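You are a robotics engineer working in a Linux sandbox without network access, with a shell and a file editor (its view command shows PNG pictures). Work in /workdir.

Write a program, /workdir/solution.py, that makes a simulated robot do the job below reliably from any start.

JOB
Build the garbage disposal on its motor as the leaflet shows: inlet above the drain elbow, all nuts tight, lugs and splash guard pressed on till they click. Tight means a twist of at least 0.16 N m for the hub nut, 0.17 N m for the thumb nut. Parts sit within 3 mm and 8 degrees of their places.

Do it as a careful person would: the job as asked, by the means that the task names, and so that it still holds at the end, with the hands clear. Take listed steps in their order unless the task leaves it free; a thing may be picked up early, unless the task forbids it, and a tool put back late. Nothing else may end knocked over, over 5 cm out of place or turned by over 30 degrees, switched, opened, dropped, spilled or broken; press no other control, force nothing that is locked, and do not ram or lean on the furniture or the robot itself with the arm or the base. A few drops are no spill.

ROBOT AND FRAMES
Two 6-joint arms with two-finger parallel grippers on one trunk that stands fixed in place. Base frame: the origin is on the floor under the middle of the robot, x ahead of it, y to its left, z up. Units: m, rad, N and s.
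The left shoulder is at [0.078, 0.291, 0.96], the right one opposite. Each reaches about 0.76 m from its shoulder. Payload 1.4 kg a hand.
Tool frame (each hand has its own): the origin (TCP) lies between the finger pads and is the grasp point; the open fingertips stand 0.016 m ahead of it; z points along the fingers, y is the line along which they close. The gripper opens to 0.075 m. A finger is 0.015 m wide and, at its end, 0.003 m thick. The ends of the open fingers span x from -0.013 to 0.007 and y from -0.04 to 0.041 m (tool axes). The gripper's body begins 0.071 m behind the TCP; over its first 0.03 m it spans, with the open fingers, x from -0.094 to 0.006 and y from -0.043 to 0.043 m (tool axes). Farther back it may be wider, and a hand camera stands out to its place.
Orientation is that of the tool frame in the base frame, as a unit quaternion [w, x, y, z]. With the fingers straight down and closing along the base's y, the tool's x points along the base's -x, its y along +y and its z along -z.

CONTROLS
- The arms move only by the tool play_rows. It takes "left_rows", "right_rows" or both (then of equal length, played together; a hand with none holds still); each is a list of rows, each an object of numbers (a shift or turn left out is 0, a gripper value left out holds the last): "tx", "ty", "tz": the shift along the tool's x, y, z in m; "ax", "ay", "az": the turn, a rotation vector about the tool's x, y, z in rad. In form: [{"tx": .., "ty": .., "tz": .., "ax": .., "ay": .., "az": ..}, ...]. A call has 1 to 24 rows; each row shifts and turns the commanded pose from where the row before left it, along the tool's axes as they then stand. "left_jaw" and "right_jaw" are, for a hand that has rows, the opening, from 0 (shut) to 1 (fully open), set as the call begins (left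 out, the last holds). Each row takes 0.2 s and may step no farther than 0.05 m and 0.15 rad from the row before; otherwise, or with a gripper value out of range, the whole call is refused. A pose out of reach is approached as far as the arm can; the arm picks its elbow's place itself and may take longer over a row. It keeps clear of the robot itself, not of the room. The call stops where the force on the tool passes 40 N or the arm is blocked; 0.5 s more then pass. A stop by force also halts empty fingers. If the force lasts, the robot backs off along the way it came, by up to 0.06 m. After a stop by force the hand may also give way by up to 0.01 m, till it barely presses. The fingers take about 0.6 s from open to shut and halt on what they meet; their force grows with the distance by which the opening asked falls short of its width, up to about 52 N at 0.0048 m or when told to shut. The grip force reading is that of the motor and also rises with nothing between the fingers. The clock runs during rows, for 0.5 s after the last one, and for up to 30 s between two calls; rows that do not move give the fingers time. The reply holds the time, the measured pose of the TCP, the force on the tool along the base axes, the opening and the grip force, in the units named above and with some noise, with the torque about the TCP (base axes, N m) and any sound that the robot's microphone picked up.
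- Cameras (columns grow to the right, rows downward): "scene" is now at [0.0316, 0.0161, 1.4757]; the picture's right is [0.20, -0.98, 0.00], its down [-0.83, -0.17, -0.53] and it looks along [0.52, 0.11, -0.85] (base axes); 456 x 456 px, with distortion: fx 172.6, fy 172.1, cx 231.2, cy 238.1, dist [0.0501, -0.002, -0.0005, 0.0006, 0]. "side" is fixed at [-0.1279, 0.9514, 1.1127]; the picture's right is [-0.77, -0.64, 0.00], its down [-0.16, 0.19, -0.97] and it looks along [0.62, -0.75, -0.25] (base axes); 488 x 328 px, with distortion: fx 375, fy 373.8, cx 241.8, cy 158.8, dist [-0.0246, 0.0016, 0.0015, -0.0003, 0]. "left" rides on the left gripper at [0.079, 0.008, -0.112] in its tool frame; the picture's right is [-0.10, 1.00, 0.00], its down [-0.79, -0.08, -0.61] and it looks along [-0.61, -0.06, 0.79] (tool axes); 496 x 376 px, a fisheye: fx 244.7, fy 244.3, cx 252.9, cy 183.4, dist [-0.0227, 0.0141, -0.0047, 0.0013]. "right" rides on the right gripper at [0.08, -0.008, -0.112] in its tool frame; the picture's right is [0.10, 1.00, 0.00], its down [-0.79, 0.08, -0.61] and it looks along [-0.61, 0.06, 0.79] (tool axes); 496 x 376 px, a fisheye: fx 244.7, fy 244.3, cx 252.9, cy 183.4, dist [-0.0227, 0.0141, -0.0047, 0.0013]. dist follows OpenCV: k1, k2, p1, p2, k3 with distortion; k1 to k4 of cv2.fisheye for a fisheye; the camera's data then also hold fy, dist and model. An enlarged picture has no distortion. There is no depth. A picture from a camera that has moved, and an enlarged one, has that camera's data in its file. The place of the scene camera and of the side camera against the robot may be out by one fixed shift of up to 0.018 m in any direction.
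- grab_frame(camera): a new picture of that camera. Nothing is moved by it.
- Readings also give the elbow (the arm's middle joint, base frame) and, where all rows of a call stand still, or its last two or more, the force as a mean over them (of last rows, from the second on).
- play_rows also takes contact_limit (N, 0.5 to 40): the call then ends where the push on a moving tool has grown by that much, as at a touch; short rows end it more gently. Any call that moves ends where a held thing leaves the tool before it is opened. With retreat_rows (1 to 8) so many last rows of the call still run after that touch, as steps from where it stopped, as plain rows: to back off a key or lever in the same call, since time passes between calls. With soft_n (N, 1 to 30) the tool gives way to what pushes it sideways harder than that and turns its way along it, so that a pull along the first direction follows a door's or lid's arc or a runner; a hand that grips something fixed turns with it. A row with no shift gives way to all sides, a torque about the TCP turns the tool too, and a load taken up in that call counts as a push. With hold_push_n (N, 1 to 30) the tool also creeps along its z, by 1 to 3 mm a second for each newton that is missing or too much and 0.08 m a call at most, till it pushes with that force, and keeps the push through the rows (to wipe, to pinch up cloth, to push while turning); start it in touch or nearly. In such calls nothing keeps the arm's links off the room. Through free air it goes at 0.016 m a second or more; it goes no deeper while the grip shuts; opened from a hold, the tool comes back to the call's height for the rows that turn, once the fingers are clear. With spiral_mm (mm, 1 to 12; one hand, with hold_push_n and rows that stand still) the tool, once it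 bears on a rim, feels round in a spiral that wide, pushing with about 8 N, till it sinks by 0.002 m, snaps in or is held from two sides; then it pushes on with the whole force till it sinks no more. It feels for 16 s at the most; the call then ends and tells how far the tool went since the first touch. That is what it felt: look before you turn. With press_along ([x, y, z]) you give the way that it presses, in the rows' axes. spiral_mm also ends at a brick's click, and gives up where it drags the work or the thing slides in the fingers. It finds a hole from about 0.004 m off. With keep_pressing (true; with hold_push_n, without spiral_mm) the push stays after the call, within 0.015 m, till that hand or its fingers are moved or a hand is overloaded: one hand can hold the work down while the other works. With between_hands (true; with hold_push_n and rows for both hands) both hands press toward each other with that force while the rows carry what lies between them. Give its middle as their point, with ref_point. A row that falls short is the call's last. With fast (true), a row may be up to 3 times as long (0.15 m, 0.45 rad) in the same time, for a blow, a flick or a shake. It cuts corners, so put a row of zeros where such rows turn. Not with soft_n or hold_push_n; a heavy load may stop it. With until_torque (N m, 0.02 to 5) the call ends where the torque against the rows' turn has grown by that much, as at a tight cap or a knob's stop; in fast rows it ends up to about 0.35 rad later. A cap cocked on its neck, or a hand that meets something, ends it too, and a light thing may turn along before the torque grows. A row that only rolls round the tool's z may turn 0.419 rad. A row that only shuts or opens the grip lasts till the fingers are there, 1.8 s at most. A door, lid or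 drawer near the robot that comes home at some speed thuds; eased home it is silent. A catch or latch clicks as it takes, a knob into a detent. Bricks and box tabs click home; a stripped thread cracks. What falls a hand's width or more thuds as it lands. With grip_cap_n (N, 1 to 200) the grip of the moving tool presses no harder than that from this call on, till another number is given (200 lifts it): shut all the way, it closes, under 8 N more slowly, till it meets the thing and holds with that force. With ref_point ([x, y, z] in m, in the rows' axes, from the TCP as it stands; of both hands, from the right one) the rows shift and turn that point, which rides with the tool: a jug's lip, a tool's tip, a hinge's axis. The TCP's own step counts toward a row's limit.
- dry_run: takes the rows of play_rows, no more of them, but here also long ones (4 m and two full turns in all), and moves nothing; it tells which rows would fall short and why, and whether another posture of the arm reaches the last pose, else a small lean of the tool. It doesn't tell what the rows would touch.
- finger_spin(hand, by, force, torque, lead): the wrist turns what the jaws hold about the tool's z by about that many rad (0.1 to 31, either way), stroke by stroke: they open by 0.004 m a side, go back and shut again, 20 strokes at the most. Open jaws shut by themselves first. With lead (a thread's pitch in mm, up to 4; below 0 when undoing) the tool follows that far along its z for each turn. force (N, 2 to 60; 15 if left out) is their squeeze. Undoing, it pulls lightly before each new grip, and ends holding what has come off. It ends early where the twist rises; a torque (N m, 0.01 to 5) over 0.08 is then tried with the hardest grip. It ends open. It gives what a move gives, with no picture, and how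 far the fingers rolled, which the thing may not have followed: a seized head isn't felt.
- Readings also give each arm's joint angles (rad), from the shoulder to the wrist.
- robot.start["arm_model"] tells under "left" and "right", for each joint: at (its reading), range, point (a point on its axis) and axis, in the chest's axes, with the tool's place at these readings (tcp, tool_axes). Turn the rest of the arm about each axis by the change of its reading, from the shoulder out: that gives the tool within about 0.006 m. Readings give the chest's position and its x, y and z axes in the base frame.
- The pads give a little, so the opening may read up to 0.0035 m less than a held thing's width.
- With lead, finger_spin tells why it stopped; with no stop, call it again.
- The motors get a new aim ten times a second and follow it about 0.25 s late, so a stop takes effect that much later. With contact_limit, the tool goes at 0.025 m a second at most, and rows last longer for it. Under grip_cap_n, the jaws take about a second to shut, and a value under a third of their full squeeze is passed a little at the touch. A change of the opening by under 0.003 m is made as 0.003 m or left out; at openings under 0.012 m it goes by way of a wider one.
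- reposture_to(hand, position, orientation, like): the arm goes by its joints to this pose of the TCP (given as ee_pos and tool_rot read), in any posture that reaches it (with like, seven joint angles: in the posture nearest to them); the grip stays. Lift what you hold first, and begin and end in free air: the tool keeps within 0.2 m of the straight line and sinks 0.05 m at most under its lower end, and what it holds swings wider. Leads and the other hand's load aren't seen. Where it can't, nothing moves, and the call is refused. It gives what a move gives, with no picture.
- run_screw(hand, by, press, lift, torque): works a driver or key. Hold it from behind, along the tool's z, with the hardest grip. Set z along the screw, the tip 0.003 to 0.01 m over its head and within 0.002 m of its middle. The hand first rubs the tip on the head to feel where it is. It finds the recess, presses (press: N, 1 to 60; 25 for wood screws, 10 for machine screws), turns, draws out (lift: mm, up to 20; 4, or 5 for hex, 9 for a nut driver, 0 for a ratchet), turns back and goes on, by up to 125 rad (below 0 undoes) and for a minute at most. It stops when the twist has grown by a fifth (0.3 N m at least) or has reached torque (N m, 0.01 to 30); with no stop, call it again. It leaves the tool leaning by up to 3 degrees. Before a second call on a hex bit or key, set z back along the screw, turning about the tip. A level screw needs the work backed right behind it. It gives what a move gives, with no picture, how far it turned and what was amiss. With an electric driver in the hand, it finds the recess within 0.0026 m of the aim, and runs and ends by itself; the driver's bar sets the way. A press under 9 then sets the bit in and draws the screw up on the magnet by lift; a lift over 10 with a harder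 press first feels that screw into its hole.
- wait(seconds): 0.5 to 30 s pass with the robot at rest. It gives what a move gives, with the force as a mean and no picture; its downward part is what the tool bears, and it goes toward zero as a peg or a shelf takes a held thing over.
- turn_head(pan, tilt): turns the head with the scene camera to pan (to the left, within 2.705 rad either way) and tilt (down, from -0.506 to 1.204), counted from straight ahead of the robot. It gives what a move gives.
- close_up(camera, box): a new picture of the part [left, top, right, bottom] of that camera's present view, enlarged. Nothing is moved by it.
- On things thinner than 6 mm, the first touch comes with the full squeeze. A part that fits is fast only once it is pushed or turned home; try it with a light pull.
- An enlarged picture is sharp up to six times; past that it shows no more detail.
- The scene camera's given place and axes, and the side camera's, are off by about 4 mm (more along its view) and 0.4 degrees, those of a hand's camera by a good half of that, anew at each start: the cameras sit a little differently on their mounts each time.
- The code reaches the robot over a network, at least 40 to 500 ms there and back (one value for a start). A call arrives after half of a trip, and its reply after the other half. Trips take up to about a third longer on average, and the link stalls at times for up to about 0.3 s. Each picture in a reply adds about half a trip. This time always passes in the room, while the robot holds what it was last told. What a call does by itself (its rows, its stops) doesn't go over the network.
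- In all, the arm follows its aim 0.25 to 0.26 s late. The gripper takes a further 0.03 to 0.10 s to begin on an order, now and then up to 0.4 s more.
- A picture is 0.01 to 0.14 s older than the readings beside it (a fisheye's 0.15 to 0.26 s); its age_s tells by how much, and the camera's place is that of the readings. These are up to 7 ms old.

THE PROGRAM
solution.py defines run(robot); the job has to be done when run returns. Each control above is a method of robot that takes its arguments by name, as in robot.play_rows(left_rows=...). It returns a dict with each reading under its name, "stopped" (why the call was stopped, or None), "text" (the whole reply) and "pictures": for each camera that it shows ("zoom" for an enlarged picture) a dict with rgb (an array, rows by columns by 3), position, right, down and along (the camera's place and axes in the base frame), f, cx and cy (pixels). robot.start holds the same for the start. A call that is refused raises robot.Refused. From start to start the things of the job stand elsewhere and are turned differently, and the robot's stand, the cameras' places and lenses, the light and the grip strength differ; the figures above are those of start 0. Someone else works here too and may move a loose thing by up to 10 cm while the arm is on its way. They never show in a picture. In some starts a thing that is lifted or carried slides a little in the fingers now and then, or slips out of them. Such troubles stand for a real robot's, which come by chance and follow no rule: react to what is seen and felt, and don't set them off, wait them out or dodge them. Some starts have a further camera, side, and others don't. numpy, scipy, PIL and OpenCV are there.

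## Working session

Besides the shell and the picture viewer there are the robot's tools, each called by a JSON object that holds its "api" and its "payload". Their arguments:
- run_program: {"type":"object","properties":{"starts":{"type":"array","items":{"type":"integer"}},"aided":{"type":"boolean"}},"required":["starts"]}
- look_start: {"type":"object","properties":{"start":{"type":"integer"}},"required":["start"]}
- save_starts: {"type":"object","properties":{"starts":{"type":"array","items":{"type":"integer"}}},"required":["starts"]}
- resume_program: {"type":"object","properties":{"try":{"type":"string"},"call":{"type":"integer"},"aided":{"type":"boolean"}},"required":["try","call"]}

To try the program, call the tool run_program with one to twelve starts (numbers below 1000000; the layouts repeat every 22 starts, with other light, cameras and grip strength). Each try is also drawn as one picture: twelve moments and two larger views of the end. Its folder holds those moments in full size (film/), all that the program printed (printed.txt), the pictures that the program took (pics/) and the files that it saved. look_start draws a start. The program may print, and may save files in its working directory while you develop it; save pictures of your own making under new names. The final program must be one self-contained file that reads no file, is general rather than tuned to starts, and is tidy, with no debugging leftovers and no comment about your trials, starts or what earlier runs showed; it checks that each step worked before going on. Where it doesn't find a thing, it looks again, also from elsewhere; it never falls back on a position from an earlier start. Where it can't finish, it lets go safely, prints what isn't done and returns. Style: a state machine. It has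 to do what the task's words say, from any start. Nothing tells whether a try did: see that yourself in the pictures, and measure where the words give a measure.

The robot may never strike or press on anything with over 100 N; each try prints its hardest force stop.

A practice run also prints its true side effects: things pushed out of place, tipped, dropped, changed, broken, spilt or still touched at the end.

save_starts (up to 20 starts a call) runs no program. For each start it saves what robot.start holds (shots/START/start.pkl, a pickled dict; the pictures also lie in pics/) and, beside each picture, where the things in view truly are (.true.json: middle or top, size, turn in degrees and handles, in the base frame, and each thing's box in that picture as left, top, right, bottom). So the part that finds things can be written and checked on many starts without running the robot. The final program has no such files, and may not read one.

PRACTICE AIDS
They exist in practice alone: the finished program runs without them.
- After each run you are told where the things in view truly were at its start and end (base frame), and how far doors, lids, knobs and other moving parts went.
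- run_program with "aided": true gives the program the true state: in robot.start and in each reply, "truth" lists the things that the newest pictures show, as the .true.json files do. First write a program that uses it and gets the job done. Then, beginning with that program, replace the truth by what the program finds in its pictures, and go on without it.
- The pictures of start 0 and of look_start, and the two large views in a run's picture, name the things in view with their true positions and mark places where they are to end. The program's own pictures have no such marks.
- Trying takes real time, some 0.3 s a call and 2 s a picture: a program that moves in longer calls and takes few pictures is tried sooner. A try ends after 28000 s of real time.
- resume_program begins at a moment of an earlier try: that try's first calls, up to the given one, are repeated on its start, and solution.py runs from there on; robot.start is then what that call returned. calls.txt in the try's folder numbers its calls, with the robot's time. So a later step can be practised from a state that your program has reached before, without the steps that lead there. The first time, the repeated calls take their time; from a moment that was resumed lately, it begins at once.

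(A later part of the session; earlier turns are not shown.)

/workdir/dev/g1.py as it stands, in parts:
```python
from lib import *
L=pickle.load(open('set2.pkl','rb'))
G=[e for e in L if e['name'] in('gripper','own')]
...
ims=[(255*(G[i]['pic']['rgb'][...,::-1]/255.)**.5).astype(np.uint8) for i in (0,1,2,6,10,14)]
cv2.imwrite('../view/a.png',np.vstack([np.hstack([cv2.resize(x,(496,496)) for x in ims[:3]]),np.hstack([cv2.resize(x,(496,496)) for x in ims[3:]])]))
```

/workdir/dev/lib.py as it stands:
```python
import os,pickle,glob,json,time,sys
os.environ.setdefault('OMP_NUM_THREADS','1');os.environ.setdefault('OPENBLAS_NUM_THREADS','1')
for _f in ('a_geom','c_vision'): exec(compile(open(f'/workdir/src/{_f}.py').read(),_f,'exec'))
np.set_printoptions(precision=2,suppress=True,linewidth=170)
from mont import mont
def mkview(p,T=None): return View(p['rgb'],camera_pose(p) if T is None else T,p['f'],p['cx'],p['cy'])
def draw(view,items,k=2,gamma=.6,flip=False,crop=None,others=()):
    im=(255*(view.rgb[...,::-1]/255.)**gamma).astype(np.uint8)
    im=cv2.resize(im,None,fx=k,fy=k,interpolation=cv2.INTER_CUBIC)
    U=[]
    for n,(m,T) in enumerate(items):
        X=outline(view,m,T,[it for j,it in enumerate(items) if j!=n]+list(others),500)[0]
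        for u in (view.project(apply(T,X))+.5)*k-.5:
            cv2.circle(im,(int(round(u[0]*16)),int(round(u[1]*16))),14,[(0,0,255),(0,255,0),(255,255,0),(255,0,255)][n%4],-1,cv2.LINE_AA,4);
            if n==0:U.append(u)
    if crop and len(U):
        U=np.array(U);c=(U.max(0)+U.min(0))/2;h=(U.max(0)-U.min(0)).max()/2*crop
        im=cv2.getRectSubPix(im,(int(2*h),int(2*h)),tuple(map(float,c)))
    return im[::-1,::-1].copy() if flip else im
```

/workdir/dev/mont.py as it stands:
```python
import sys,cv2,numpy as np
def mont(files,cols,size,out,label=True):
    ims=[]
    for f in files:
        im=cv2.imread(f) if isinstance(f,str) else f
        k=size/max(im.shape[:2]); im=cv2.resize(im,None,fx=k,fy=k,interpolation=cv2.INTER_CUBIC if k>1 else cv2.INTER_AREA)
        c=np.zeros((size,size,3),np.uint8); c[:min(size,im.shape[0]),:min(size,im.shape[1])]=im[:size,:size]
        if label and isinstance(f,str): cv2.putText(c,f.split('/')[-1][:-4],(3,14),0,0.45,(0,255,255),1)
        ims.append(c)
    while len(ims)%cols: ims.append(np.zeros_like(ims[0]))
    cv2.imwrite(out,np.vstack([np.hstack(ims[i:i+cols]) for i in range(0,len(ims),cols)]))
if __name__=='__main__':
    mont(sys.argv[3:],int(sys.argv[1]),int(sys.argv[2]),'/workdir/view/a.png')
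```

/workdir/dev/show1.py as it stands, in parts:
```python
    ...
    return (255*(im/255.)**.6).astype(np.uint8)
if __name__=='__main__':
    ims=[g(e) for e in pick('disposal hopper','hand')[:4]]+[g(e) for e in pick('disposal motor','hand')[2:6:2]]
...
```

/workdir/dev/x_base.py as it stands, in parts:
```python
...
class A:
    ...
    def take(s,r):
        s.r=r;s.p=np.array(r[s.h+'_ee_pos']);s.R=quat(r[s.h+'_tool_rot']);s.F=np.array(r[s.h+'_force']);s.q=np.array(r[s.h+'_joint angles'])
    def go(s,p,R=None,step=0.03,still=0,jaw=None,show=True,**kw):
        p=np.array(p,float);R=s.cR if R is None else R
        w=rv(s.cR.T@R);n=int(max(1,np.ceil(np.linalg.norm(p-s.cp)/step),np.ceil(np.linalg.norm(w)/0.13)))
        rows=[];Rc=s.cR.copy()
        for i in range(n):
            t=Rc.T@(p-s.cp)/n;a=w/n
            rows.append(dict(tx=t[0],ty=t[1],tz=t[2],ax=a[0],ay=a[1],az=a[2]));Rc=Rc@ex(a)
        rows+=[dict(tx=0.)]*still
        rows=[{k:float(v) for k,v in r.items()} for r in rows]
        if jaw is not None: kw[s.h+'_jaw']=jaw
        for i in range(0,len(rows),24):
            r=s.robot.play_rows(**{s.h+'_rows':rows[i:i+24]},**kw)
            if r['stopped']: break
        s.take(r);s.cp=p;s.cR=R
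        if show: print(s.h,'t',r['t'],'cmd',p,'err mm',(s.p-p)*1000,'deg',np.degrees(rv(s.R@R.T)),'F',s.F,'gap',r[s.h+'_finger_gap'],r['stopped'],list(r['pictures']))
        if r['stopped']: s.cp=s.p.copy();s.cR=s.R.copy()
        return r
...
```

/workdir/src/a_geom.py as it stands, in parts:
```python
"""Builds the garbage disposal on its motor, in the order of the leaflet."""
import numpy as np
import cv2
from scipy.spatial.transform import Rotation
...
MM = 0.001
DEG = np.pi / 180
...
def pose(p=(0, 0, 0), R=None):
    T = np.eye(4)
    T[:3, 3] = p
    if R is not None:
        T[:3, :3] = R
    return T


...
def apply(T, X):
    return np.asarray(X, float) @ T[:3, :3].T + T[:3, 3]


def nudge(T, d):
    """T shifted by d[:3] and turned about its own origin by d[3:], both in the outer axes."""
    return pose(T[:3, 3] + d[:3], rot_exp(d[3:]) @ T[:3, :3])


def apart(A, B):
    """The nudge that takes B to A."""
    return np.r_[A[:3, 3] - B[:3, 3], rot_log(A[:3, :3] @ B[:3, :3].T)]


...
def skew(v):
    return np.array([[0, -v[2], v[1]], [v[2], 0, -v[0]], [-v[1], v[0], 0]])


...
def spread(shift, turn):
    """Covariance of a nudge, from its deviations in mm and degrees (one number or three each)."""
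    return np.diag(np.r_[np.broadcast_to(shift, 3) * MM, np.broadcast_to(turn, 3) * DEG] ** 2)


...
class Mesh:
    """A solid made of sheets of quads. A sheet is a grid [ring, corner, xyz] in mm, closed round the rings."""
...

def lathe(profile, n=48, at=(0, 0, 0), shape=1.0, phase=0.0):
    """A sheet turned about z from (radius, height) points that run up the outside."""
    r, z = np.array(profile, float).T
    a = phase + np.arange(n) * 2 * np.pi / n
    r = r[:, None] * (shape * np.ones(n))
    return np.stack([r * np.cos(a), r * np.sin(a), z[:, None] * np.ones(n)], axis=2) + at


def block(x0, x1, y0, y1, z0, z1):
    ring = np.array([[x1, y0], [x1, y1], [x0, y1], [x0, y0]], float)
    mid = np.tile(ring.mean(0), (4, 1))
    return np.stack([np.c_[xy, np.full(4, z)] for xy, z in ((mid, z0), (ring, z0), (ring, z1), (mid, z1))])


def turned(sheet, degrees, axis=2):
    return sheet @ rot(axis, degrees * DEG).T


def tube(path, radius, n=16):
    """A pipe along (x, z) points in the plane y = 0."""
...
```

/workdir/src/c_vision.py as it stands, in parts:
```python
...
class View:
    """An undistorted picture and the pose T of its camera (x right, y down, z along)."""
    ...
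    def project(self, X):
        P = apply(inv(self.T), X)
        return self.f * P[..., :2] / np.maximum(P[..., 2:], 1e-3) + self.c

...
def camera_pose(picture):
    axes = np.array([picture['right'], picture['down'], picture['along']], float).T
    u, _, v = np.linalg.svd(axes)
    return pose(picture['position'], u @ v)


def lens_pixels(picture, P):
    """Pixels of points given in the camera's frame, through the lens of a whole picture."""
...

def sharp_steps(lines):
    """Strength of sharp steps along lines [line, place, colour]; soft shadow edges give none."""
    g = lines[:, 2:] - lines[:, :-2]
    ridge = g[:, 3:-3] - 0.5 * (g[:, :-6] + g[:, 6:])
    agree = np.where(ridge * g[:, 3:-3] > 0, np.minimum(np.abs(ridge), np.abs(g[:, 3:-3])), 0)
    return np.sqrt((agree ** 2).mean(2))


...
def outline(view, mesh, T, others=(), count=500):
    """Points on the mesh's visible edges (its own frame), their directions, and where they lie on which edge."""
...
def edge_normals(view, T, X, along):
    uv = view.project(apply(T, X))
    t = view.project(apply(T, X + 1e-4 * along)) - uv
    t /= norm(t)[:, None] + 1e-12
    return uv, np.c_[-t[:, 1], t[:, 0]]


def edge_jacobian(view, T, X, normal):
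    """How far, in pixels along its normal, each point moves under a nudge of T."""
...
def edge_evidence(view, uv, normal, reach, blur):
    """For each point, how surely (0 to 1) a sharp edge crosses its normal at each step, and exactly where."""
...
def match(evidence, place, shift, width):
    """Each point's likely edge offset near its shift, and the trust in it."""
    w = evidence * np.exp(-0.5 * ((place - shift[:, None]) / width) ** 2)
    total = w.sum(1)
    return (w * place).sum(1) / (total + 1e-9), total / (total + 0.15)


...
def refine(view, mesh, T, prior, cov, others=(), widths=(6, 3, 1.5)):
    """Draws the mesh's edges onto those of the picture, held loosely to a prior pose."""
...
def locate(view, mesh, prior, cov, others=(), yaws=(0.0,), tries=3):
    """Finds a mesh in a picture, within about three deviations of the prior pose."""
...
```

View /workdir/view/a.png

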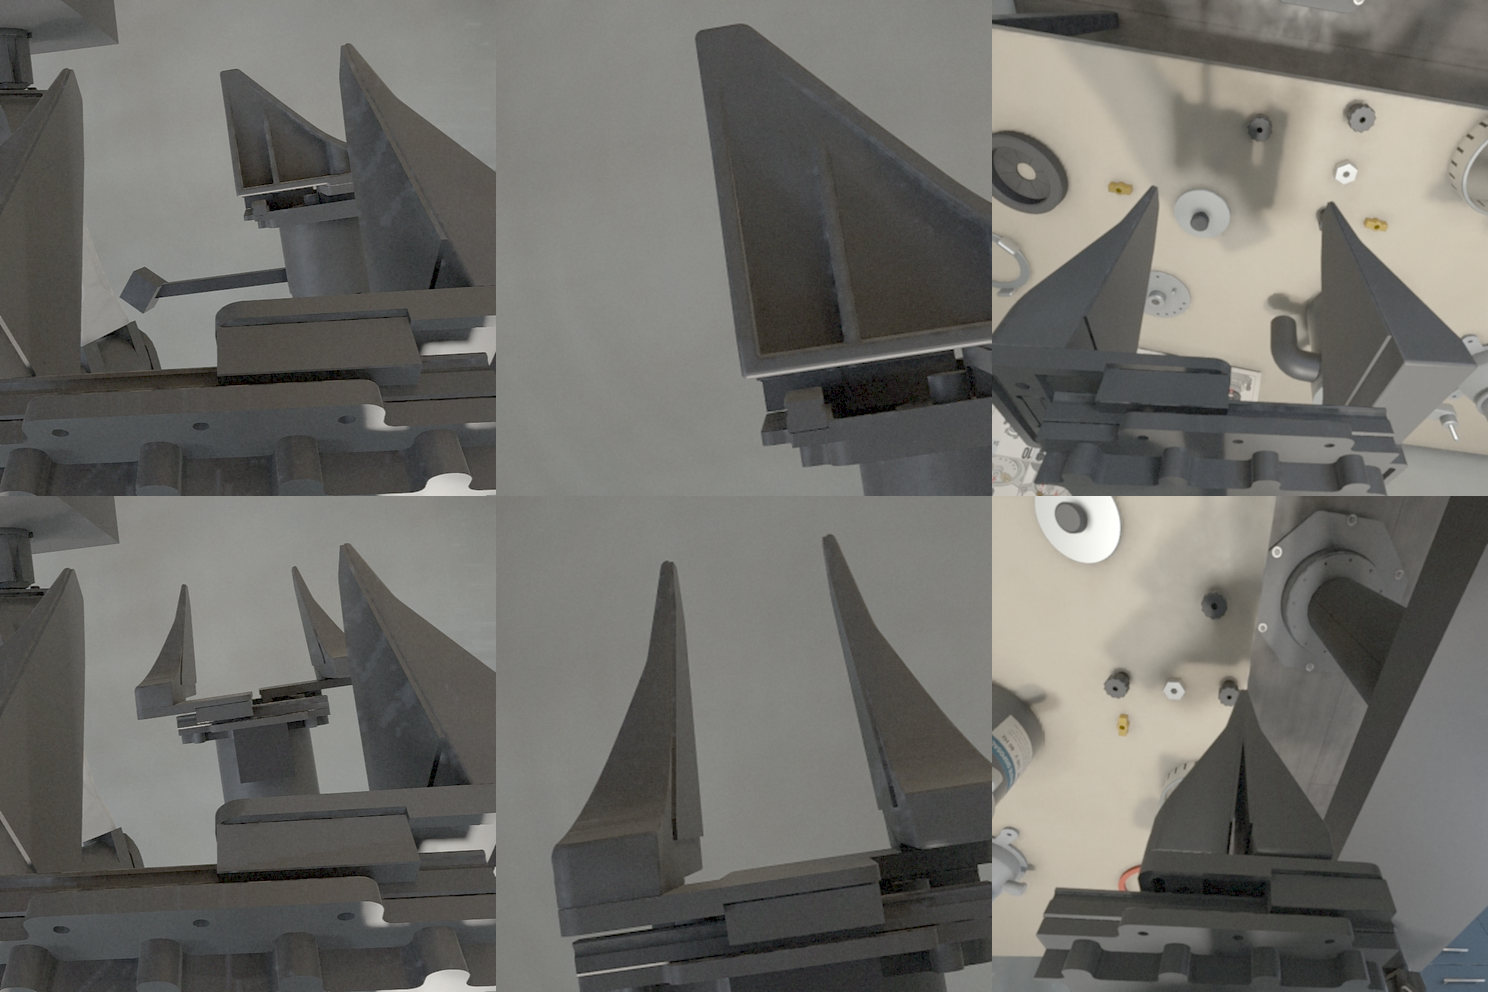

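```bash
cd /workdir/dev; cat > g2.py <<'E'
from lib import *
from scipy.spatial.transform import Rotation as Rot
L=pickle.load(open('set2.pkl','rb'))
G=[e for e in L if e['name'] in('gripper','own')]
def rect(e,fn,us,vs,k=6):
    v=mkview(e['pic']);T=pose(e['p'],e['R'])
    U,V=np.meshgrid(np.arange(us[0]*k,us[1]*k)/k,np.arange(vs[0]*k,vs[1]*k)/k)
    uv=v.project(apply(T,fn(U,V)*MM)).astype(np.float32)
    im=cv2.remap((255*(v.rgb[...,::-1]/255.)**.45).astype(np.uint8),uv,None,cv2.INTER_CUBIC)
    for u in range(us[0],us[1],10):
        cv2.putText(im,str(u),((u-us[0])*k,10),0,.35,(0,0,255))
        for w in range(vs[0],vs[1],10): cv2.circle(im,((u-us[0])*k,(w-vs[0])*k),1,(0,255,255),-1)
    for w in range(vs[0],vs[1],10): cv2.putText(im,str(w),(0,(w-vs[0])*k),0,.35,(0,0,255))
    return im
a=rect(G[11],lambda U,V:np.stack([U*0+5,U,V],-1),(-60,60),(-80,30),5)
b=rect(G[29],lambda U,V:np.stack([U*0+5,U,V],-1),(-40,40),(-80,30),5)
c=rect(G[3],lambda U,V:np.stack([U,U*0+2,V],-1),(-100,10),(-80,30),5)
cv2.imwrite('../view/a.png',np.hstack([a,b,c]))
for e in G[2],G[11],G[29]: print(inv(pose(e['p'],e['R']))@camera_pose(e['pic']))
E
python3 g2.py
```

```text
[[ 0.1  -0.79 -0.61  0.08]
 [ 1.    0.08  0.06 -0.01]
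 [ 0.   -0.61  0.79 -0.11]
 [ 0.    0.    0.    1.  ]]
[[ 0.1  -0.79 -0.61  0.08]
 [ 1.    0.08  0.06 -0.01]
 [ 0.   -0.61  0.79 -0.11]
 [ 0.    0.    0.    1.  ]]
[[ 0.1  -0.79 -0.61  0.08]
 [ 1.    0.08  0.06 -0.01]
 [ 0.   -0.61  0.79 -0.11]
 [ 0.    0.    0.    1.  ]]
```

View /workdir/view/a.png

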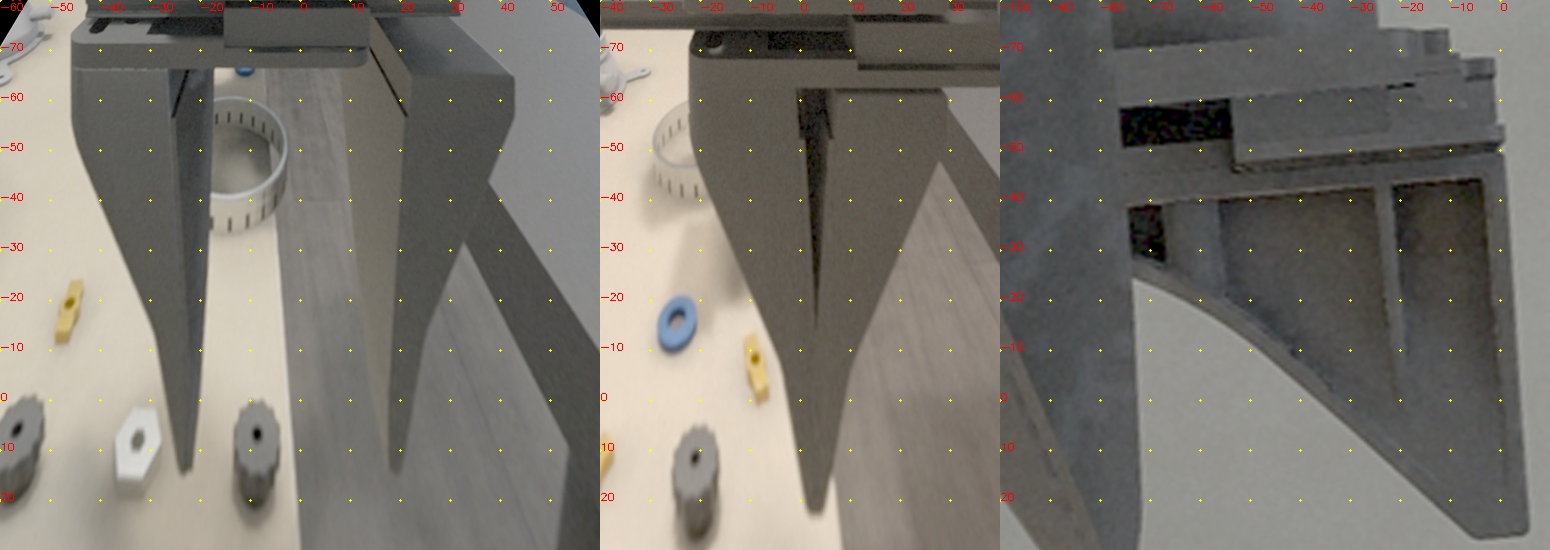

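```bash
cd /workdir/dev; cat t3.py; cat > g3.py <<'E'
from lib import *
from scipy.spatial.transform import Rotation as Rot
def quat(q): return Rot.from_quat([q[1],q[2],q[3],q[0]]).as_matrix()
P0=dict(xf=5,xf1=5,i0=0,i1=1,i2=3,o0=2,o1=7.5,o2=24.5,z1=-12,z2=-54,z3=-63,b0=-6,b1=-36,b2=-62,b3=-85,k=0.,ob=2.)
def fingers(gap,xf,xf1,i0,i1,i2,o0,o1,o2,z1,z2,z3,b0,b1,b2,b3,k,ob):
    S=[]
    zs=[z3,z2,-40,-31,z1,16]
    R=[]
    for z in zs:
        yi=np.interp(z,[z3,z1,16],[i2,i1,i0]);yo=np.interp(z,[z3,z2,z1,16],[o2,o2,o1,o0]);xb=np.interp(z,[z3,-40,-31,z1,16],[b3,b3,b2,b1,b0]);x=np.interp(z,[z3,16],[xf1,xf])
        yb=yi+k*(xb-x)/80
        R.append([[x,yi,z],[x,yo,z],[xb,yo,z],[xb,yb,z]])
    R=np.array(R,float);R=np.concatenate([np.tile(R[0].mean(0),(1,4,1)),R,np.tile(R[-1].mean(0),(1,4,1))])+[0,gap/2,0]
    return Mesh(R,(R*[1,-1,1])[:,::-1])
def undist(p,f=330,w=496):
    u=(np.mgrid[:w,:w][::-1].transpose(1,2,0)-(w-1)/2)/f
    uv=lens_pixels(p,np.dstack([u,np.ones((w,w))])).astype(np.float32)
    return View(cv2.remap(p['rgb'],uv,None,cv2.INTER_CUBIC),camera_pose(p),f,(w-1)/2,(w-1)/2)
obs=[]
for e in pickle.load(open('set2.pkl','rb')):
    if e['name']=='own': obs.append([mkview(e['pic']),pose(e['p'],e['R']),e['gap']*1e3,('r',e['s']),0])
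    if e['name']=='gripper' and e['pic']['f']>1000: obs.append([mkview(e['pic']),pose(e['p'],e['R']),e['jaw']*75,len(obs),1])
for s in range(0,22):
    st=pickle.load(open(f'../shots/{s}/start.pkl','rb'))
    for h in('left','right'): obs.append([undist(st['pictures'][h]),pose(st[h+'_ee_pos'],quat(st[h+'_tool_rot'])),st[h+'_finger_gap']*1e3,(h,s),0])
if __name__=='__main__':
  P=dict(P0);keys=[k for k in P if k!='ob']
  for o in obs:
    v,T,g,_,other=o
    A=np.eye(6);A[:3,3:]=-skew(T[:3,3]-v.T[:3,3])
    cov=spread(12,3) if other else A@spread(2.5,.3)@A.T
    f=locate(v,fingers(g,**P),T,cov);o+=[cov,f.T,f.score]
  for it in range(8):
    w=[3,3,2,2,1.5,1.5,1.2,1.2][it]
    H=np.eye(len(keys))/2.**2;b=np.array([(P0[k]-P[k])/2.**2 for k in keys])
    for o in obs:
        v,T0,g,_,other,cov,T,sc=o;m=fingers(g,**P)
        f=refine(v,m,T,T0,cov,(),(w*1.5,w));o[6]=T=f.T;o[7]=f.score
        if f.score<.35: continue
        X,al,ed,pa=outline(v,m,T,(),500);uv,n=edge_normals(v,T,X,al);J=edge_jacobian(v,T,X,n)
        D=[]
        for k in keys:
            e2=fingers(g,**{**P,k:P[k]+.05}).ends[ed];X2=e2[:,0]+pa[:,None]*(e2[:,1]-e2[:,0])
            D.append(((v.project(apply(T,X2))-uv)*n).sum(1)/.05)
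        D=np.array(D).T;ev,pl=edge_evidence(v,uv,n,3.5*w,1.);t,tr=match(ev,pl,np.zeros(len(X)),w);W=tr*min(1,60/len(X))/(.5*w)**2
        S=np.linalg.inv(cov);A=np.c_[J,D];HH=A.T@(W[:,None]*A);bb=A.T@(W*t);HH[:6,:6]+=S;bb[:6]-=S@apart(T,T0)
        K=HH[6:,:6]@np.linalg.inv(HH[:6,:6]);H+=HH[6:,6:]-K@HH[:6,6:];b+=bb[6:]-K@bb[:6]
    d=np.linalg.solve(H,b)
    for k,x in zip(keys,d): P[k]+=1.5*x
  print({k:round(P[k],1) for k in keys});print(np.sqrt(np.diag(np.linalg.inv(H))));print(np.array([o[7] for o in obs]))
  D=np.array([(inv(o[1])@o[6])[:3,3]*1e3 for o in obs if not o[4] and o[7]>.35]);print(D[:10],D[10:].mean(0),D[10:].std(0))
  json.dump(P,open('finger.json','w'))
  mont([draw(obs[i][0],[(fingers(obs[i][2],**P),obs[i][6])],1,.5) for i in (0,1,4,7,9,22)],3,496,'../view/a.png')
E
time python3 g3.py
```

```text
from models import *
L=pickle.load(open(sys.argv[1],'rb'))
def bundle(nm,widths=(2.5,2,2,2,1.5,1.5,1.2,1.2)):
    mk=MAKE[nm];P=dims(nm);keys=[k for k in P if k not in('h','zs') or (k=='zs' and nm=='disposal hopper')];P0=dict(P)
    E=[e for e in L if e['name']==nm and 'score' in e]
    thr=.6*np.median([e['score'] for e in E]);E=[e for e in E if e['score']>thr]
    V=[mkview(e['pic'],e['Tc']) for e in E]
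    for w in widths:
        m=mk(**P);dm=[(mk(**{**P,k:P[k]+1e-3}).ends-m.ends)/1e-3 for k in keys]
        H=np.eye(len(keys))/1.**2;g=np.zeros(len(keys));keep=[];sc=[]
        for e,v in zip(E,V):
            T=e['T'];X,al,ed,part=outline(v,m,T,(),700)
            if len(X)<20: keep.append(None);continue
            uv,n=edge_normals(v,T,X,al);J=edge_jacobian(v,T,X,n)
            K=np.array([((d[ed,0]*(1-part[:,None])+d[ed,1]*part[:,None])@T[:3,:3].T*J[:,:3]).sum(1) for d in dm]).T
            ww=w*(.7 if e['cam']=='scene' else 1)
            ev,pl=edge_evidence(v,uv,n,3.5*ww,1.0);t,tr=match(ev,pl,np.zeros(len(X)),ww)
            e['score']=(ev*np.exp(-.5*(pl/1.2)**2)).max(1).mean();sc.append(e['score'])
            W=tr*.3/(.5*ww)**2
            S=np.linalg.inv(spread((3,3,.01),(.002,.002,3)) if e['cam']=='scene' else spread(10,3))
            A=J.T@(W[:,None]*J)+S;B=J.T@(W[:,None]*K);a=J.T@(W*t);Ai=np.linalg.inv(A)
            H+=K.T@(W[:,None]*K)-B.T@Ai@B;g+=K.T@(W*t)-B.T@Ai@a;keep.append((Ai,B,a))
        dp=np.linalg.solve(H,g)
        for k,x in zip(keys,dp): P[k]+=x
        for k in keys:
            if k[0]=='c' or k in('pc','sc'): P[k]=max(P[k],.05)
        for e,kp in zip(E,keep):
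            if kp: e['T']=nudge(e['T'],kp[0]@(kp[2]-kp[1]@dp))
    sd=np.sqrt(np.diag(np.linalg.inv(H)))
    print(mk.__name__,len(E),round(np.mean(sc),2),' '.join(f'{k}={P[k]:.2f}'+('?' if s>.15 else '') for k,s in zip(keys,sd)));savedims(nm,P)
for nm in MAKE:
    if len(sys.argv)<3 or MAKE[nm].__name__ in sys.argv[2:]: bundle(nm)
pickle.dump(L,open(sys.argv[1],'wb'))
{'xf': np.float64(7.1), 'xf1': np.float64(7.7), 'i0': np.float64(-0.3), 'i1': np.float64(0.3), 'i2': np.float64(3.5), 'o0': np.float64(1.9), 'o1': np.float64(6.6), 'o2': np.float64(22.9), 'z1': np.float64(-10.6), 'z2': np.float64(-51.3), 'z3': np.float64(-61.3), 'b0': np.float64(-3.4), 'b1': np.float64(-25.8), 'b2': np.float64(-44.2), 'b3': np.float64(-79.7), 'k': np.float64(0.5)}
[0.32 0.32 0.03 0.03 0.03 0.06 0.08 0.04 0.23 0.09 0.05 0.35 0.38 0.34 0.34 0.02]
[0.17 0.54 0.56 0.48 0.51 0.57 0.53 0.56 0.49 0.44 0.36 0.55 0.54 0.42 0.34 0.51 0.28 0.48 0.37 0.37 0.6  0.62 0.58 0.48 0.5  0.4  0.57 0.55 0.56 0.53 0.56 0.57 0.6
 0.47 0.59 0.53 0.54 0.53 0.52 0.55 0.57 0.54 0.53 0.56 0.52 0.49 0.55 0.5  0.59 0.52 0.45 0.48 0.57 0.54 0.51 0.53 0.54 0.52 0.51 0.58 0.55 0.47 0.54 0.56]
[[-0.28 -2.43 -5.44]
 [-0.2  -2.89 -7.3 ]
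 [ 0.75 -2.38 -5.95]
 [ 1.47 -2.51 -6.6 ]
 [ 0.27 -2.26 -7.16]
 [ 5.87  2.41 -5.83]
 [ 5.34  2.44 -6.89]
 [ 4.97  2.01 -5.84]
 [ 5.46  1.89 -5.75]
 [ 3.76  2.29 -4.78]] [ 0.39 -0.13 -2.33] [2.47 1.36 2.36]
real	0m23.769s
user	0m22.900s
sys	0m0.721s
```

View /workdir/view/a.png

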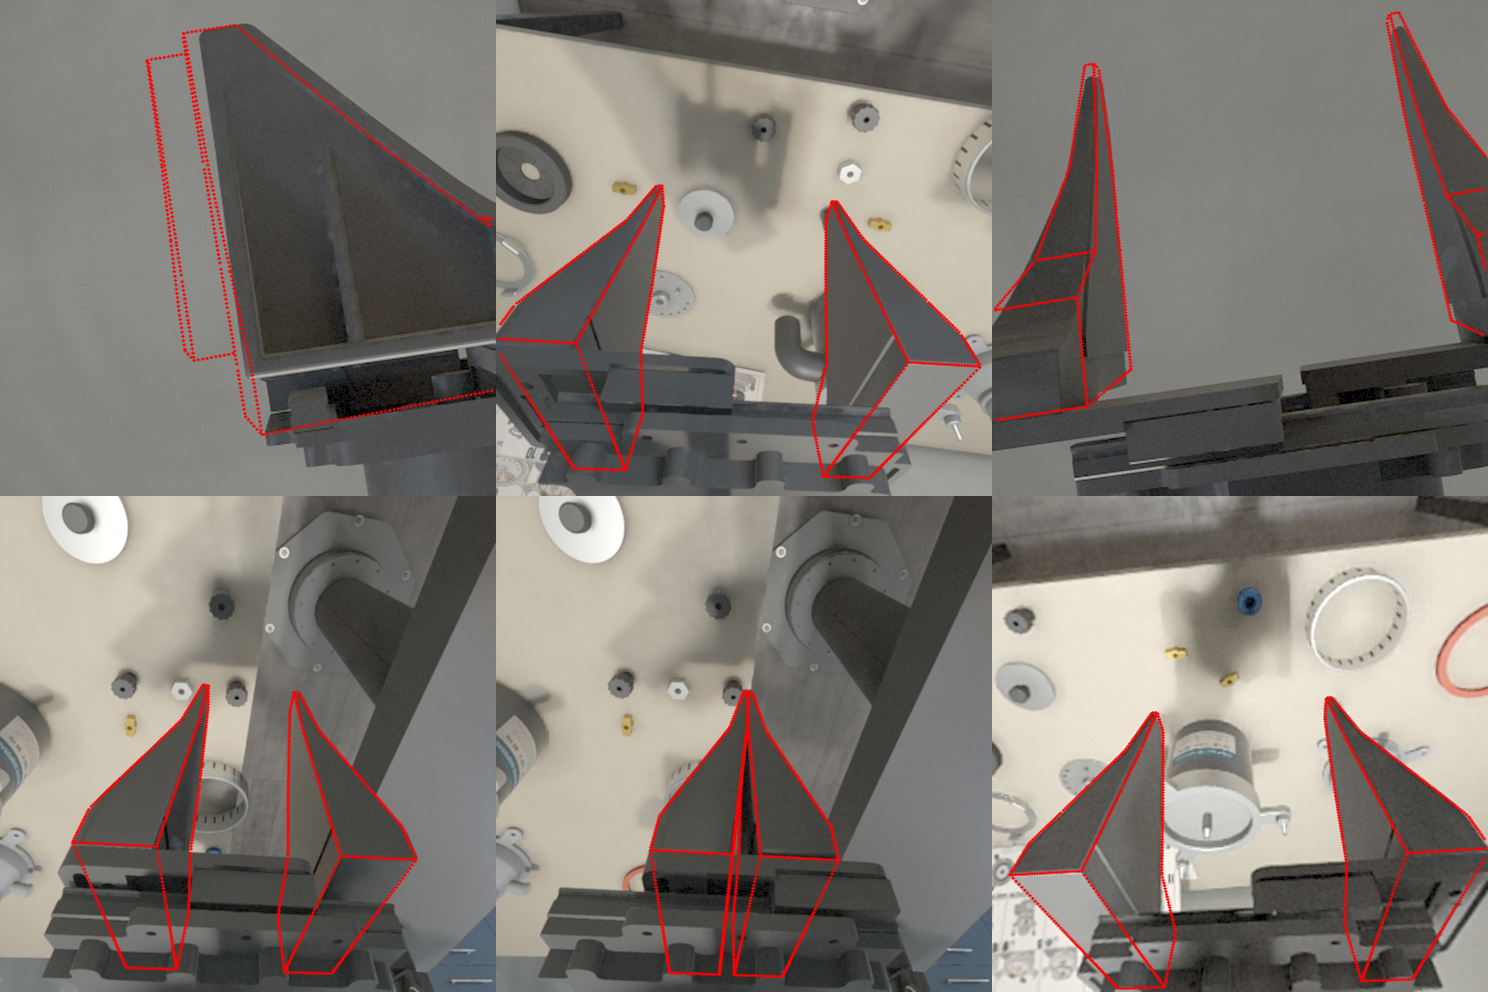

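```bash
cd /workdir/dev; python3 - <<'E'
s=open('g3.py').read()
a=s.index('P0=dict');b=s.index('def undist')
s=s[:a]+'''P0=dict(xf=6,xf1=6,i0=0,i1=.5,i2=3.5,o0=2,o1=7,o2=24,z1=-12,z2=-53,z3=-63,b0=-6.5,b1=-36,b2=-62,b3=-85,k=1.5,zt=15.5,c=1.2)
def fingers(gap,xf,xf1,i0,i1,i2,o0,o1,o2,z1,z2,z3,b0,b1,b2,b3,k,zt,c):
    R=[]
    for z in [z3,z2,-40,-31,z1,zt-1.5,zt]:
        yi=np.interp(z,[z3,z1,zt],[i2,i1,i0]);yo=np.interp(z,[z3,z2,z1,zt],[o2,o2,o1,o0]);xb=np.interp(z,[z3,-40,-31,z1,zt],[b3,b3,b2,b1,b0]);x=np.interp(z,[z3,zt],[xf1,xf])
        yb=yi+k*(xb-x)/80
        if z==zt: x-=c
        R.append([[x,yi,z],[x,yo,z],[xb,yo,z],[xb,yb,z]])
    R=np.array(R,float)+[0,gap/2,0];R=np.concatenate([R,np.tile(R[-1].mean(0),(1,4,1))])
    return Mesh(R,(R*[1,-1,1])[:,::-1])
BODY=Mesh(block(-94,6,-43,43,-101,-64))
'''+s[b:s.index("if __name__")]+'''if __name__=='__main__':
  P=dict(P0);keys=list(P);n=len(keys)
  for o in obs:
    v,T,g,_,other=o
    A=np.eye(6);A[:3,3:]=-skew(T[:3,3]-v.T[:3,3])
    cov=spread(14,3) if other else A@spread(2.,.25)@A.T
    f=locate(v,fingers(g,**P),T,cov);o+=[cov,f.T,f.score]
  groups={}
  for o in obs: groups.setdefault(o[3],[]).append(o)
  for G in groups.values():
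    D=inv(G[0][1])@G[0][6]
    for o in G: o[6]=o[1]@D
  for it in range(16):
    w=([4]*4+[3]*3+[2]*4+[1.5]*5)[it]
    H=np.eye(n)/4.**2;b=np.array([(P0[k]-P[k])/4.**2 for k in keys]);keep=[]
    for G in groups.values():
      HH=np.zeros((6+n,6+n));bb=np.zeros(6+n)
      for o in G:
        v,T0,g,_,other,cov,T,sc=o;m=fingers(g,**P);ww=w*(2 if other else 1)
        X,al,ed,pa=outline(v,m,T,[(BODY,T)],500);ok=X[:,2]>-.058;X,al,ed,pa=X[ok],al[ok],ed[ok],pa[ok]
        uv,nn=edge_normals(v,T,X,al);B=np.kron(np.eye(2),T0[:3,:3]);J=edge_jacobian(v,T,X,nn)@B
        D=[]
        for k in keys:
            e2=fingers(g,**{**P,k:P[k]+.01}).ends[ed];X2=e2[:,0]+pa[:,None]*(e2[:,1]-e2[:,0])
            D.append(((v.project(apply(T,X2))-uv)*nn).sum(1)/.01)
        D=np.array(D).T;ev,pl=edge_evidence(v,uv,nn,3.5*ww,1.);t,tr=match(ev,pl,np.zeros(len(X)),ww);W=tr*min(1,60/len(X))/(.5*ww)**2*(3 if other else 1)
        o[7]=(ev*np.exp(-.5*(pl/1.2)**2)).max(1).mean()
        A=np.c_[J,D];HH+=A.T@(W[:,None]*A);bb+=A.T@(W*t)
      S=B.T@np.linalg.inv(cov)@B;HH[:6,:6]+=S;bb[:6]-=S@B.T@apart(T,T0)
      Ai=np.linalg.inv(HH[:6,:6]);K=HH[6:,:6]@Ai;H+=HH[6:,6:]-K@HH[:6,6:];b+=bb[6:]-K@bb[:6];keep.append((Ai,HH[:6,6:],bb[:6]))
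    d=np.linalg.solve(H,b)
    for k,x in zip(keys,d): P[k]+=x
    for G,(Ai,Bm,a) in zip(groups.values(),keep):
      for o in G: o[6]=nudge(o[6],np.kron(np.eye(2),o[1][:3,:3])@Ai@(a-Bm@d))
  print(' '.join(f'{k}={P[k]:.1f}' for k in keys));print(np.array([o[7] for o in obs]))
  D=np.array([(inv(o[1])@o[6])[:3,3]*1e3 for o in obs if not o[4] and o[7]>.35]);print(D[[0,6]],D[10:].mean(0),D[10:].std(0))
  json.dump(P,open('finger.json','w'))
  mont([draw(obs[i][0],[(fingers(obs[i][2],**P),obs[i][6])],1,.5) for i in (2,1,6,7,9,22)],3,400,'../view/a.png')
'''
open('g3.py','w').write(s)
E
time python3 g3.py
```

```text
xf=9.0 xf1=8.3 i0=-1.1 i1=-0.3 i2=3.5 o0=1.3 o1=6.0 o2=21.9 z1=-12.1 z2=-50.0 z3=-63.1 b0=-2.1 b1=-24.2 b2=-41.1 b3=-66.1 k=0.5 zt=13.0 c=0.1
[0.3  0.54 0.5  0.57 0.41 0.79 0.38 0.48 0.45 0.67 0.39 0.7  0.32 0.65 0.35 0.61 0.23 0.69 0.37 0.59 0.9  0.87 0.89 0.73 0.75 0.63 0.88 0.78 0.82 0.77 0.84 0.82 0.9
 0.72 0.87 0.8  0.8  0.8  0.79 0.81 0.89 0.83 0.77 0.86 0.83 0.78 0.86 0.8  0.85 0.78 0.68 0.74 0.89 0.84 0.75 0.82 0.83 0.83 0.77 0.89 0.87 0.76 0.76 0.85]
[[ 0.33 -2.6  -6.37]
 [ 5.23  1.91 -6.55]] [ 0.13 -0.14 -2.66] [2.43 1.37 2.27]
real	0m24.630s
user	0m23.983s
sys	0m0.635s
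```

View /workdir/view/a.png

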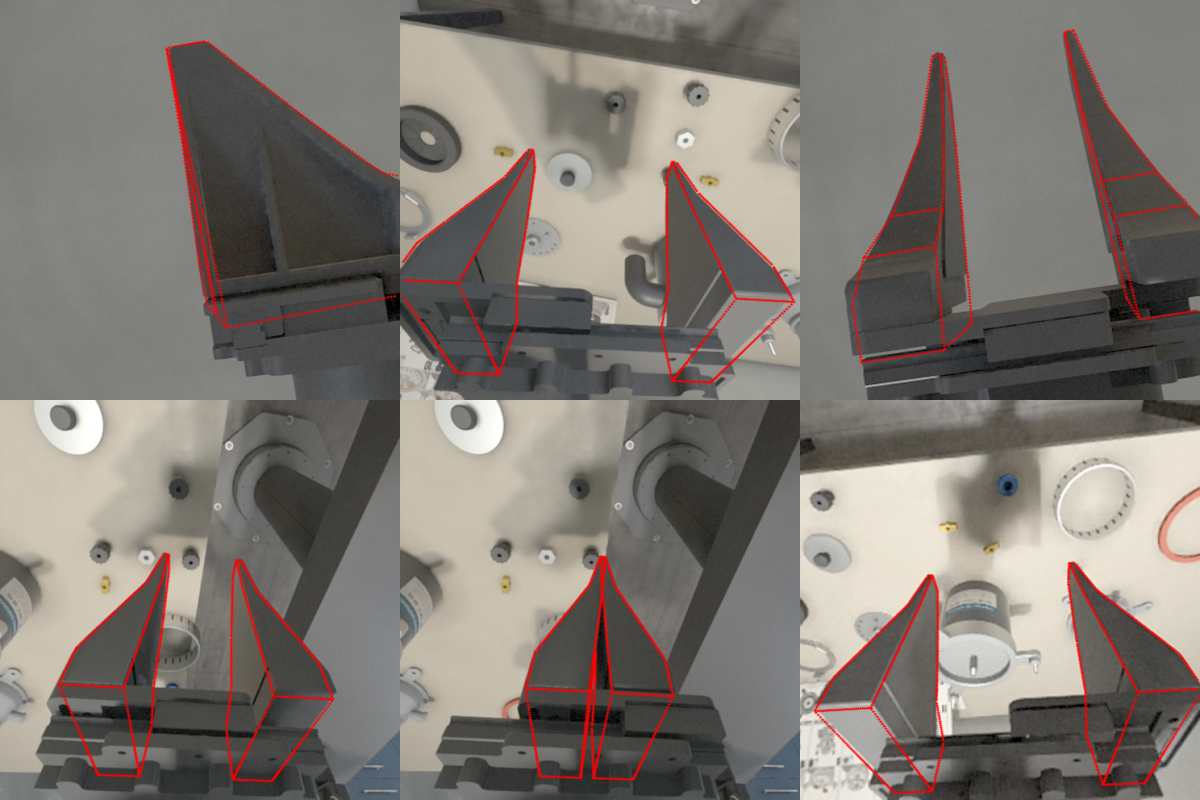

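```bash
cd /workdir/dev; python3 - <<'E'
s=open('g3.py').read()
s=s.replace("zt=15.5,c=1.2)","zt=16,c=1.2,g0=-3,za=-40,zb=-31)").replace("k,zt,c):\n    R=[]","k,zt,c,g0,za,zb):\n    R=[];gap=gap if gap>1 else g0").replace("-40,-31","za,zb")
s=s.replace("([4]*4+[3]*3+[2]*4+[1.5]*5)[it]","([4]*4+[3]*3+[2]*4+[1.5]*9)[it]").replace("range(16)","range(20)").replace("cov=spread(14,3) if other else A@spread(2.,.25)@A.T","cov=spread(14,3) if other else A@spread(2.,.25)@A.T").replace("S=B.T@np.linalg.inv(cov)@B;","S=B.T@np.linalg.inv(cov)@B*(1 if other else 3);")
open('g3.py','w').write(s)
E
time python3 g3.py
```

```text
xf=6.9 xf1=7.3 i0=0.0 i1=0.8 i2=3.9 o0=2.6 o1=7.3 o2=23.1 z1=-12.9 z2=-51.3 z3=-63.0 b0=-5.0 b1=-27.1 b2=-45.4 b3=-62.2 k=0.5 zt=13.9 c=0.1 g0=-2.2 za=-45.8 zb=-34.3
[0.29 0.61 0.49 0.6  0.69 0.82 0.45 0.79 0.46 0.7  0.37 0.72 0.29 0.71 0.49 0.73 0.16 0.73 0.44 0.72 0.93 0.87 0.92 0.74 0.74 0.66 0.89 0.82 0.82 0.8  0.86 0.86 0.92
 0.74 0.9  0.82 0.81 0.81 0.81 0.87 0.9  0.85 0.79 0.88 0.86 0.81 0.89 0.8  0.87 0.81 0.69 0.74 0.9  0.86 0.77 0.84 0.84 0.85 0.79 0.9  0.87 0.76 0.77 0.86]
[[-0.19 -2.45 -2.97]
 [ 4.88  2.21 -2.95]] [-0.02 -0.15  0.1 ] [2.45 1.35 2.15]
real	0m26.781s
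user	0m26.102s
sys	0m0.659s
```

```bash
cd /workdir; cat dev/dims.json; python3 - <<'E'
s=open('src/a_geom.py').read()
s=s.replace('''def lathe(profile,''','''def joined(solids):
    """One mesh from (mesh, pose) pairs."""
    whole = copy.copy(solids[0][0])
    for name in ('quads', 'ends'):
        setattr(whole, name, np.concatenate([apply(T, getattr(m, name)) for m, T in solids]))
    for name in ('quad_normals', 'normals'):
        setattr(whole, name, np.concatenate([getattr(m, name) @ T[:3, :3].T for m, T in solids]))
    whole.crease = np.concatenate([m.crease for m, T in solids])
    return whole


def lathe(profile,''').replace('import numpy as np\nimport cv2','import copy\n\nimport cv2\nimport numpy as np')
open('src/a_geom.py','w').write(s)
s=open('src/c_vision.py').read()
s=s.replace('''def sharp_steps(lines):''','''def straightened(picture, f=300.0, size=(560, 440)):
    """The pinhole picture, with its focal length and middle, of a whole picture with a lens."""
    c = (np.array(size) - 1) / 2
    P = np.dstack([(np.dstack(np.meshgrid(*map(np.arange, size))) - c) / f, np.ones(size[::-1])])
    at = lens_pixels(picture, P).astype(np.float32)
    return cv2.remap(picture['rgb'], at, None, cv2.INTER_CUBIC, borderMode=cv2.BORDER_REPLICATE), f, c[0], c[1]


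def sharp_steps(lines):''')
open('src/c_vision.py','w').write(s)
E
cat > src/b_shapes.py <<'E'


# ---------------------------------------------------------------- the shapes of the parts (mm, standing on z = 0)

STUD_RADIUS = 94.0
STUD_ANGLES = (60, 180, 300)
PIN_RADIUS = 33.0


def ring_profile(inner, outer, height, chamfer):
    return [(inner, 0), (outer - chamfer, 0), (outer, chamfer), (outer, height - chamfer),
            (outer - chamfer, height), (inner, height), (inner, 0)]


def motor_mesh():
    bend = np.arange(0, 91, 15) * DEG
    elbow = [(55, 106), (78, 106), *zip(83 + 21 * np.sin(bend), 85 + 21 * np.cos(bend)), (104, 80), (104, 48)]
    ear = [(0, 129), (11, 129), (11, 140), (9, 140), (9, 149), (2.8, 149), (2.8, 164.4), (2.2, 165), (0, 165)]
    return Mesh(lathe([(63, 2), (63, 112), (68, 112), (68, 140), (55.9, 140), (55.9, 127), (0, 127)], 64),
                lathe([(6, 127), (6, 151), (5, 152), (4, 152), (4, 161), (3, 162), (0, 162)], 20),
                *[turned(lathe(ear, 20, (STUD_RADIUS, 0, 0)), a) for a in STUD_ANGLES],
                *[turned(block(62, 91, -10.4, 10.4, 129, 139.8), a) for a in STUD_ANGLES],
                tube(elbow, 17.8))


def turntable_mesh():
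    pin = [(3, 4), (3, 13.2), (2.2, 14), (0, 14)]
    return Mesh(lathe([(49.5, 0), (50, 0.5), (50, 3.5), (49.5, 4), (13, 4), (13, 15), (12, 16), (6.4, 16), (6.4, 0)]),
                *[lathe(pin, 16, (k * PIN_RADIUS, 0, 0)) for k in (1, -1)],
                *[turned(lathe([(2.35, 4.2), (0, 4.2)], 12, (0, 41, 0)), a + 20 * k)
                  for a in (0, 180) for k in range(-2, 3)])


def hopper_mesh():
    wall = [(68, 0), (68, 5.8), (59.7, 5.8), (59.7, 26.5), (43.7, 58.2), (49, 58.2), (49, 62), (43.5, 62),
            (43.5, 84), (40, 84), (40, 62), (52, 20)]
    eye = [(3.65, 0), (12, 0), (12, 6), (3.65, 6), (3.65, 0)]
    inlet = lathe([(7.5, 40), (7.5, 75), (9.75, 75), (9.75, 81.6), (0, 81.6)], 20)
    return Mesh(lathe(wall), turned(inlet, 90, 1) + [0, 0, 41],
                *[turned(lathe(eye, 24, (STUD_RADIUS, 0, 0)), a) for a in STUD_ANGLES],
                *[turned(block(62, 88, -10, 10, 0, 5.8), a) for a in STUD_ANGLES])


def thumb_nut_mesh():
    knob = [(8.5, 15), (12.5, 15), (12.5, 27), (11.5, 28), (3.4, 28), (3.4, 15)]
    return Mesh(lathe(knob, 48, shape=np.tile([1, 1, 0.92, 0.92], 12)), lathe([(0, 0), (8.5, 0), (8.5, 15)], 24))


MESHES = {
    'motor': motor_mesh(),
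    'seal': Mesh(lathe(ring_profile(6.4, 14, 10, 1), 32)),
    'turntable': turntable_mesh(),
    'lug': Mesh(lathe([(3.4, 0), (6.5, 0), (6.5, 11), (3.4, 11), (3.4, 0)], 24),
                block(4.5, 13, -4.5, 4.5, 0.2, 10.6), block(-13, -4.5, -4.5, 4.5, 0.2, 10.6)),
    'hub nut': Mesh(lathe([(4.3, 0), (13, 0), (13, 12), (12, 13), (4.3, 13), (4.3, 0)], 6)),
    'grind ring': Mesh(lathe([(51.4, 0), (55.3, 0), (55.3, 30.8), (54.1, 32), (51.4, 32), (51.4, 0)], 64)),
    'gasket': Mesh(lathe(ring_profile(56, 67, 9, 1), 64)),
    'hopper': hopper_mesh(),
    'thumb nut': thumb_nut_mesh(),
    'mounting ring': Mesh(lathe(ring_profile(44.3, 58, 4.2, 0.5), 64),
                          *[turned(block(55.8, 62.4, -12, 12, 0.5, 16), a) for a in (0, 120, 240)]),
    'splash guard': Mesh(lathe([(48.7, 0), (50, 1.3), (50, 18), (48, 20), (38, 20), (36, 18), (36, 3), (10.6, 2)])),
    'stopper': Mesh(lathe([(0, 0.3), (35, 0.3), (35, 8), (34, 9), (0, 9)]),
                    lathe([(5.8, 9), (5.8, 18.5), (11, 18.5), (11, 28), (9, 30), (0, 30)], 32)),
}

# A finger, from its base to its tip: z, then x of the back and the front, then y of the inner and the outer face.
FINGER = np.array([[-63, -62, 7.3, 3.9, 23.1], [-51.3, -62, 7.2, 3.2, 23.1], [-45.8, -62, 7.2, 2.8, 20.8],
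                   [-34.3, -45.4, 7.1, 2.1, 16.1], [-12.9, -27.1, 7.0, 0.8, 7.3], [13.9, -5.0, 6.9, 0.0, 2.6]])
PALM = Mesh(block(-94, 6, -43, 43, -101, -64))


def fingers_mesh(gap):
    z, back, front, inner, outer = FINGER.T
    corners = [(front, inner, z), (front, outer, z), (back, outer, z), (back, inner - (front - back) / 160, z)]
    G = np.array(corners).transpose(2, 0, 1) + [0, gap / MM / 2 if gap > 0.5 * MM else -1.1, 0]
    G = np.concatenate([G, np.tile(G[-1].mean(0), (1, 4, 1))])
    return Mesh(G, (G * [1, -1, 1])[:, ::-1])
E
cat > src/d_kin.py <<'E'


# ---------------------------------------------------------------- arm geometry

SIDES = {'left': 1, 'right': -1}
FINGERS_DOWN = np.diag([-1.0, 1.0, -1.0])
UPPER_ARM, FOREARM = np.array([0, 0, 0.264]), np.array([0.245, 0, 0.06])
WRIST, HAND = np.array([0, 0, -0.074]), np.array([-0.044, 0, -0.1663])
LIMITS = np.array([[-2.5, 2.5], [-1.536, 2.059], [-1.536, 1.483], [-3.107, -0.035], [-1.536, 1.536], [-2.059, 2.059]])
LIMITS[3] += np.pi / 2 - np.pi / 2
E
python3 - <<'E'
import pickle,numpy as np
st=pickle.load(open('/workdir/shots/0/start.pkl','rb'));print(st['arm_model']['left']['range'],st['left_joint angles'],st['arm_model']['right']['range'])
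E
```

```text
{"motor": {"rb": 62.677, "z0": 2.313, "zb": 111.832, "R": 67.706, "H": 139.644, "ri": 55.662, "zf": 126.898, "s1": 5.994, "z1": 151.892, "s2": 4.016, "z2": 162.132, "sc": 1.166, "E": 93.982, "w": 10.408, "re": 10.976, "za": 129.089, "zt": 140.083, "ro": 8.855, "zo": 149.079, "rs": 2.79, "zs": 165.0, "er": 17.802, "ez": 106.264, "ex": 82.107, "eb": 21.743, "e0": 48.223}, "seal": {"ri": 6.638, "ro": 14.204, "h": 10.0, "c": 1.005}, "turntable": {"R": 49.901, "t": 3.903, "c": 0.05, "rh": 13.034, "h": 16.0, "ch": 1.039, "ri": 6.397, "pr": 33.06, "pa": 3.029, "ph": 13.908, "pc": 1.028, "hr": 41.118, "ha": 2.348, "hs": 20.005}, "grind": {"ri": 51.423, "ro": 55.334, "h": 32.0, "c": 1.194, "zb": 0.052}, "gasket": {"ri": 56.196, "ro": 67.002, "h": 9.0, "c": 0.274}, "hopper": {"R": 67.924, "t": 5.532, "rb": 59.699, "zb": 26.476, "rc": 43.722, "zc": 58.317, "rs": 48.937, "zs": 61.841, "rn": 43.505, "h": 84.0, "ri": 39.869, "zi": 62.345, "E": 93.974, "re": 11.886, "rh": 3.65, "w": 9.911, "te": 5.797, "iz": 41.209, "ir": 7.485, "ir2": 9.747, "ix": 74.855, "ix2": 81.625}, "mount": {"ri": 44.287, "ro": 57.866, "t": 4.252, "c": 0.069, "a": 55.832, "b": 62.411, "w": 12.013, "z0": 0.165, "h": 16.0}, "stopper": {"R": 34.812, "t": 9.139, "c": 0.916, "rk": 10.892, "h": 30.0, "ck": 1.99, "zk": 18.496, "rs": 5.819, "zb": 1.82}, "lug": {"ri": 3.423, "ro": 6.413, "h": 11.0, "L": 12.841, "w": 4.417, "hw": 10.601, "zw": 0.075}, "hub": {"R": 12.894, "h": 13.0, "c": 0.997, "ri": 4.298, "zb": 0.43}, "thumb": {"R": 12.508, "h": 28.0, "c": 0.956, "ri": 3.358, "rs": 8.477, "z": 14.938, "d": 0.076, "zb": 0.259}, "guard": {"ro": 49.982, "h": 20.0, "c": 1.975, "ri": 35.912, "ci": 2.092, "zf": 3.108, "rh": 10.575, "zh": 1.579, "cb": 2.651}}[[-2.58309, 3.01942], [-1.53589, 2.05949], [0.0, 0.0],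 [0.03491, 3.05433], [-1.53589, 1.53589], [0.03491, 3.10669], [-2.05949, 2.05949]] [0.469, 0.166, 0.0, 1.456, 1.513, 1.562, 0.468] [[-2.58309, 3.01942], [-1.53589, 2.05949], [0.0, 0.0], [0.03491, 3.05433], [-1.53589, 1.53589], [0.03491, 3.10669], [-2.05949, 2.05949]]
```

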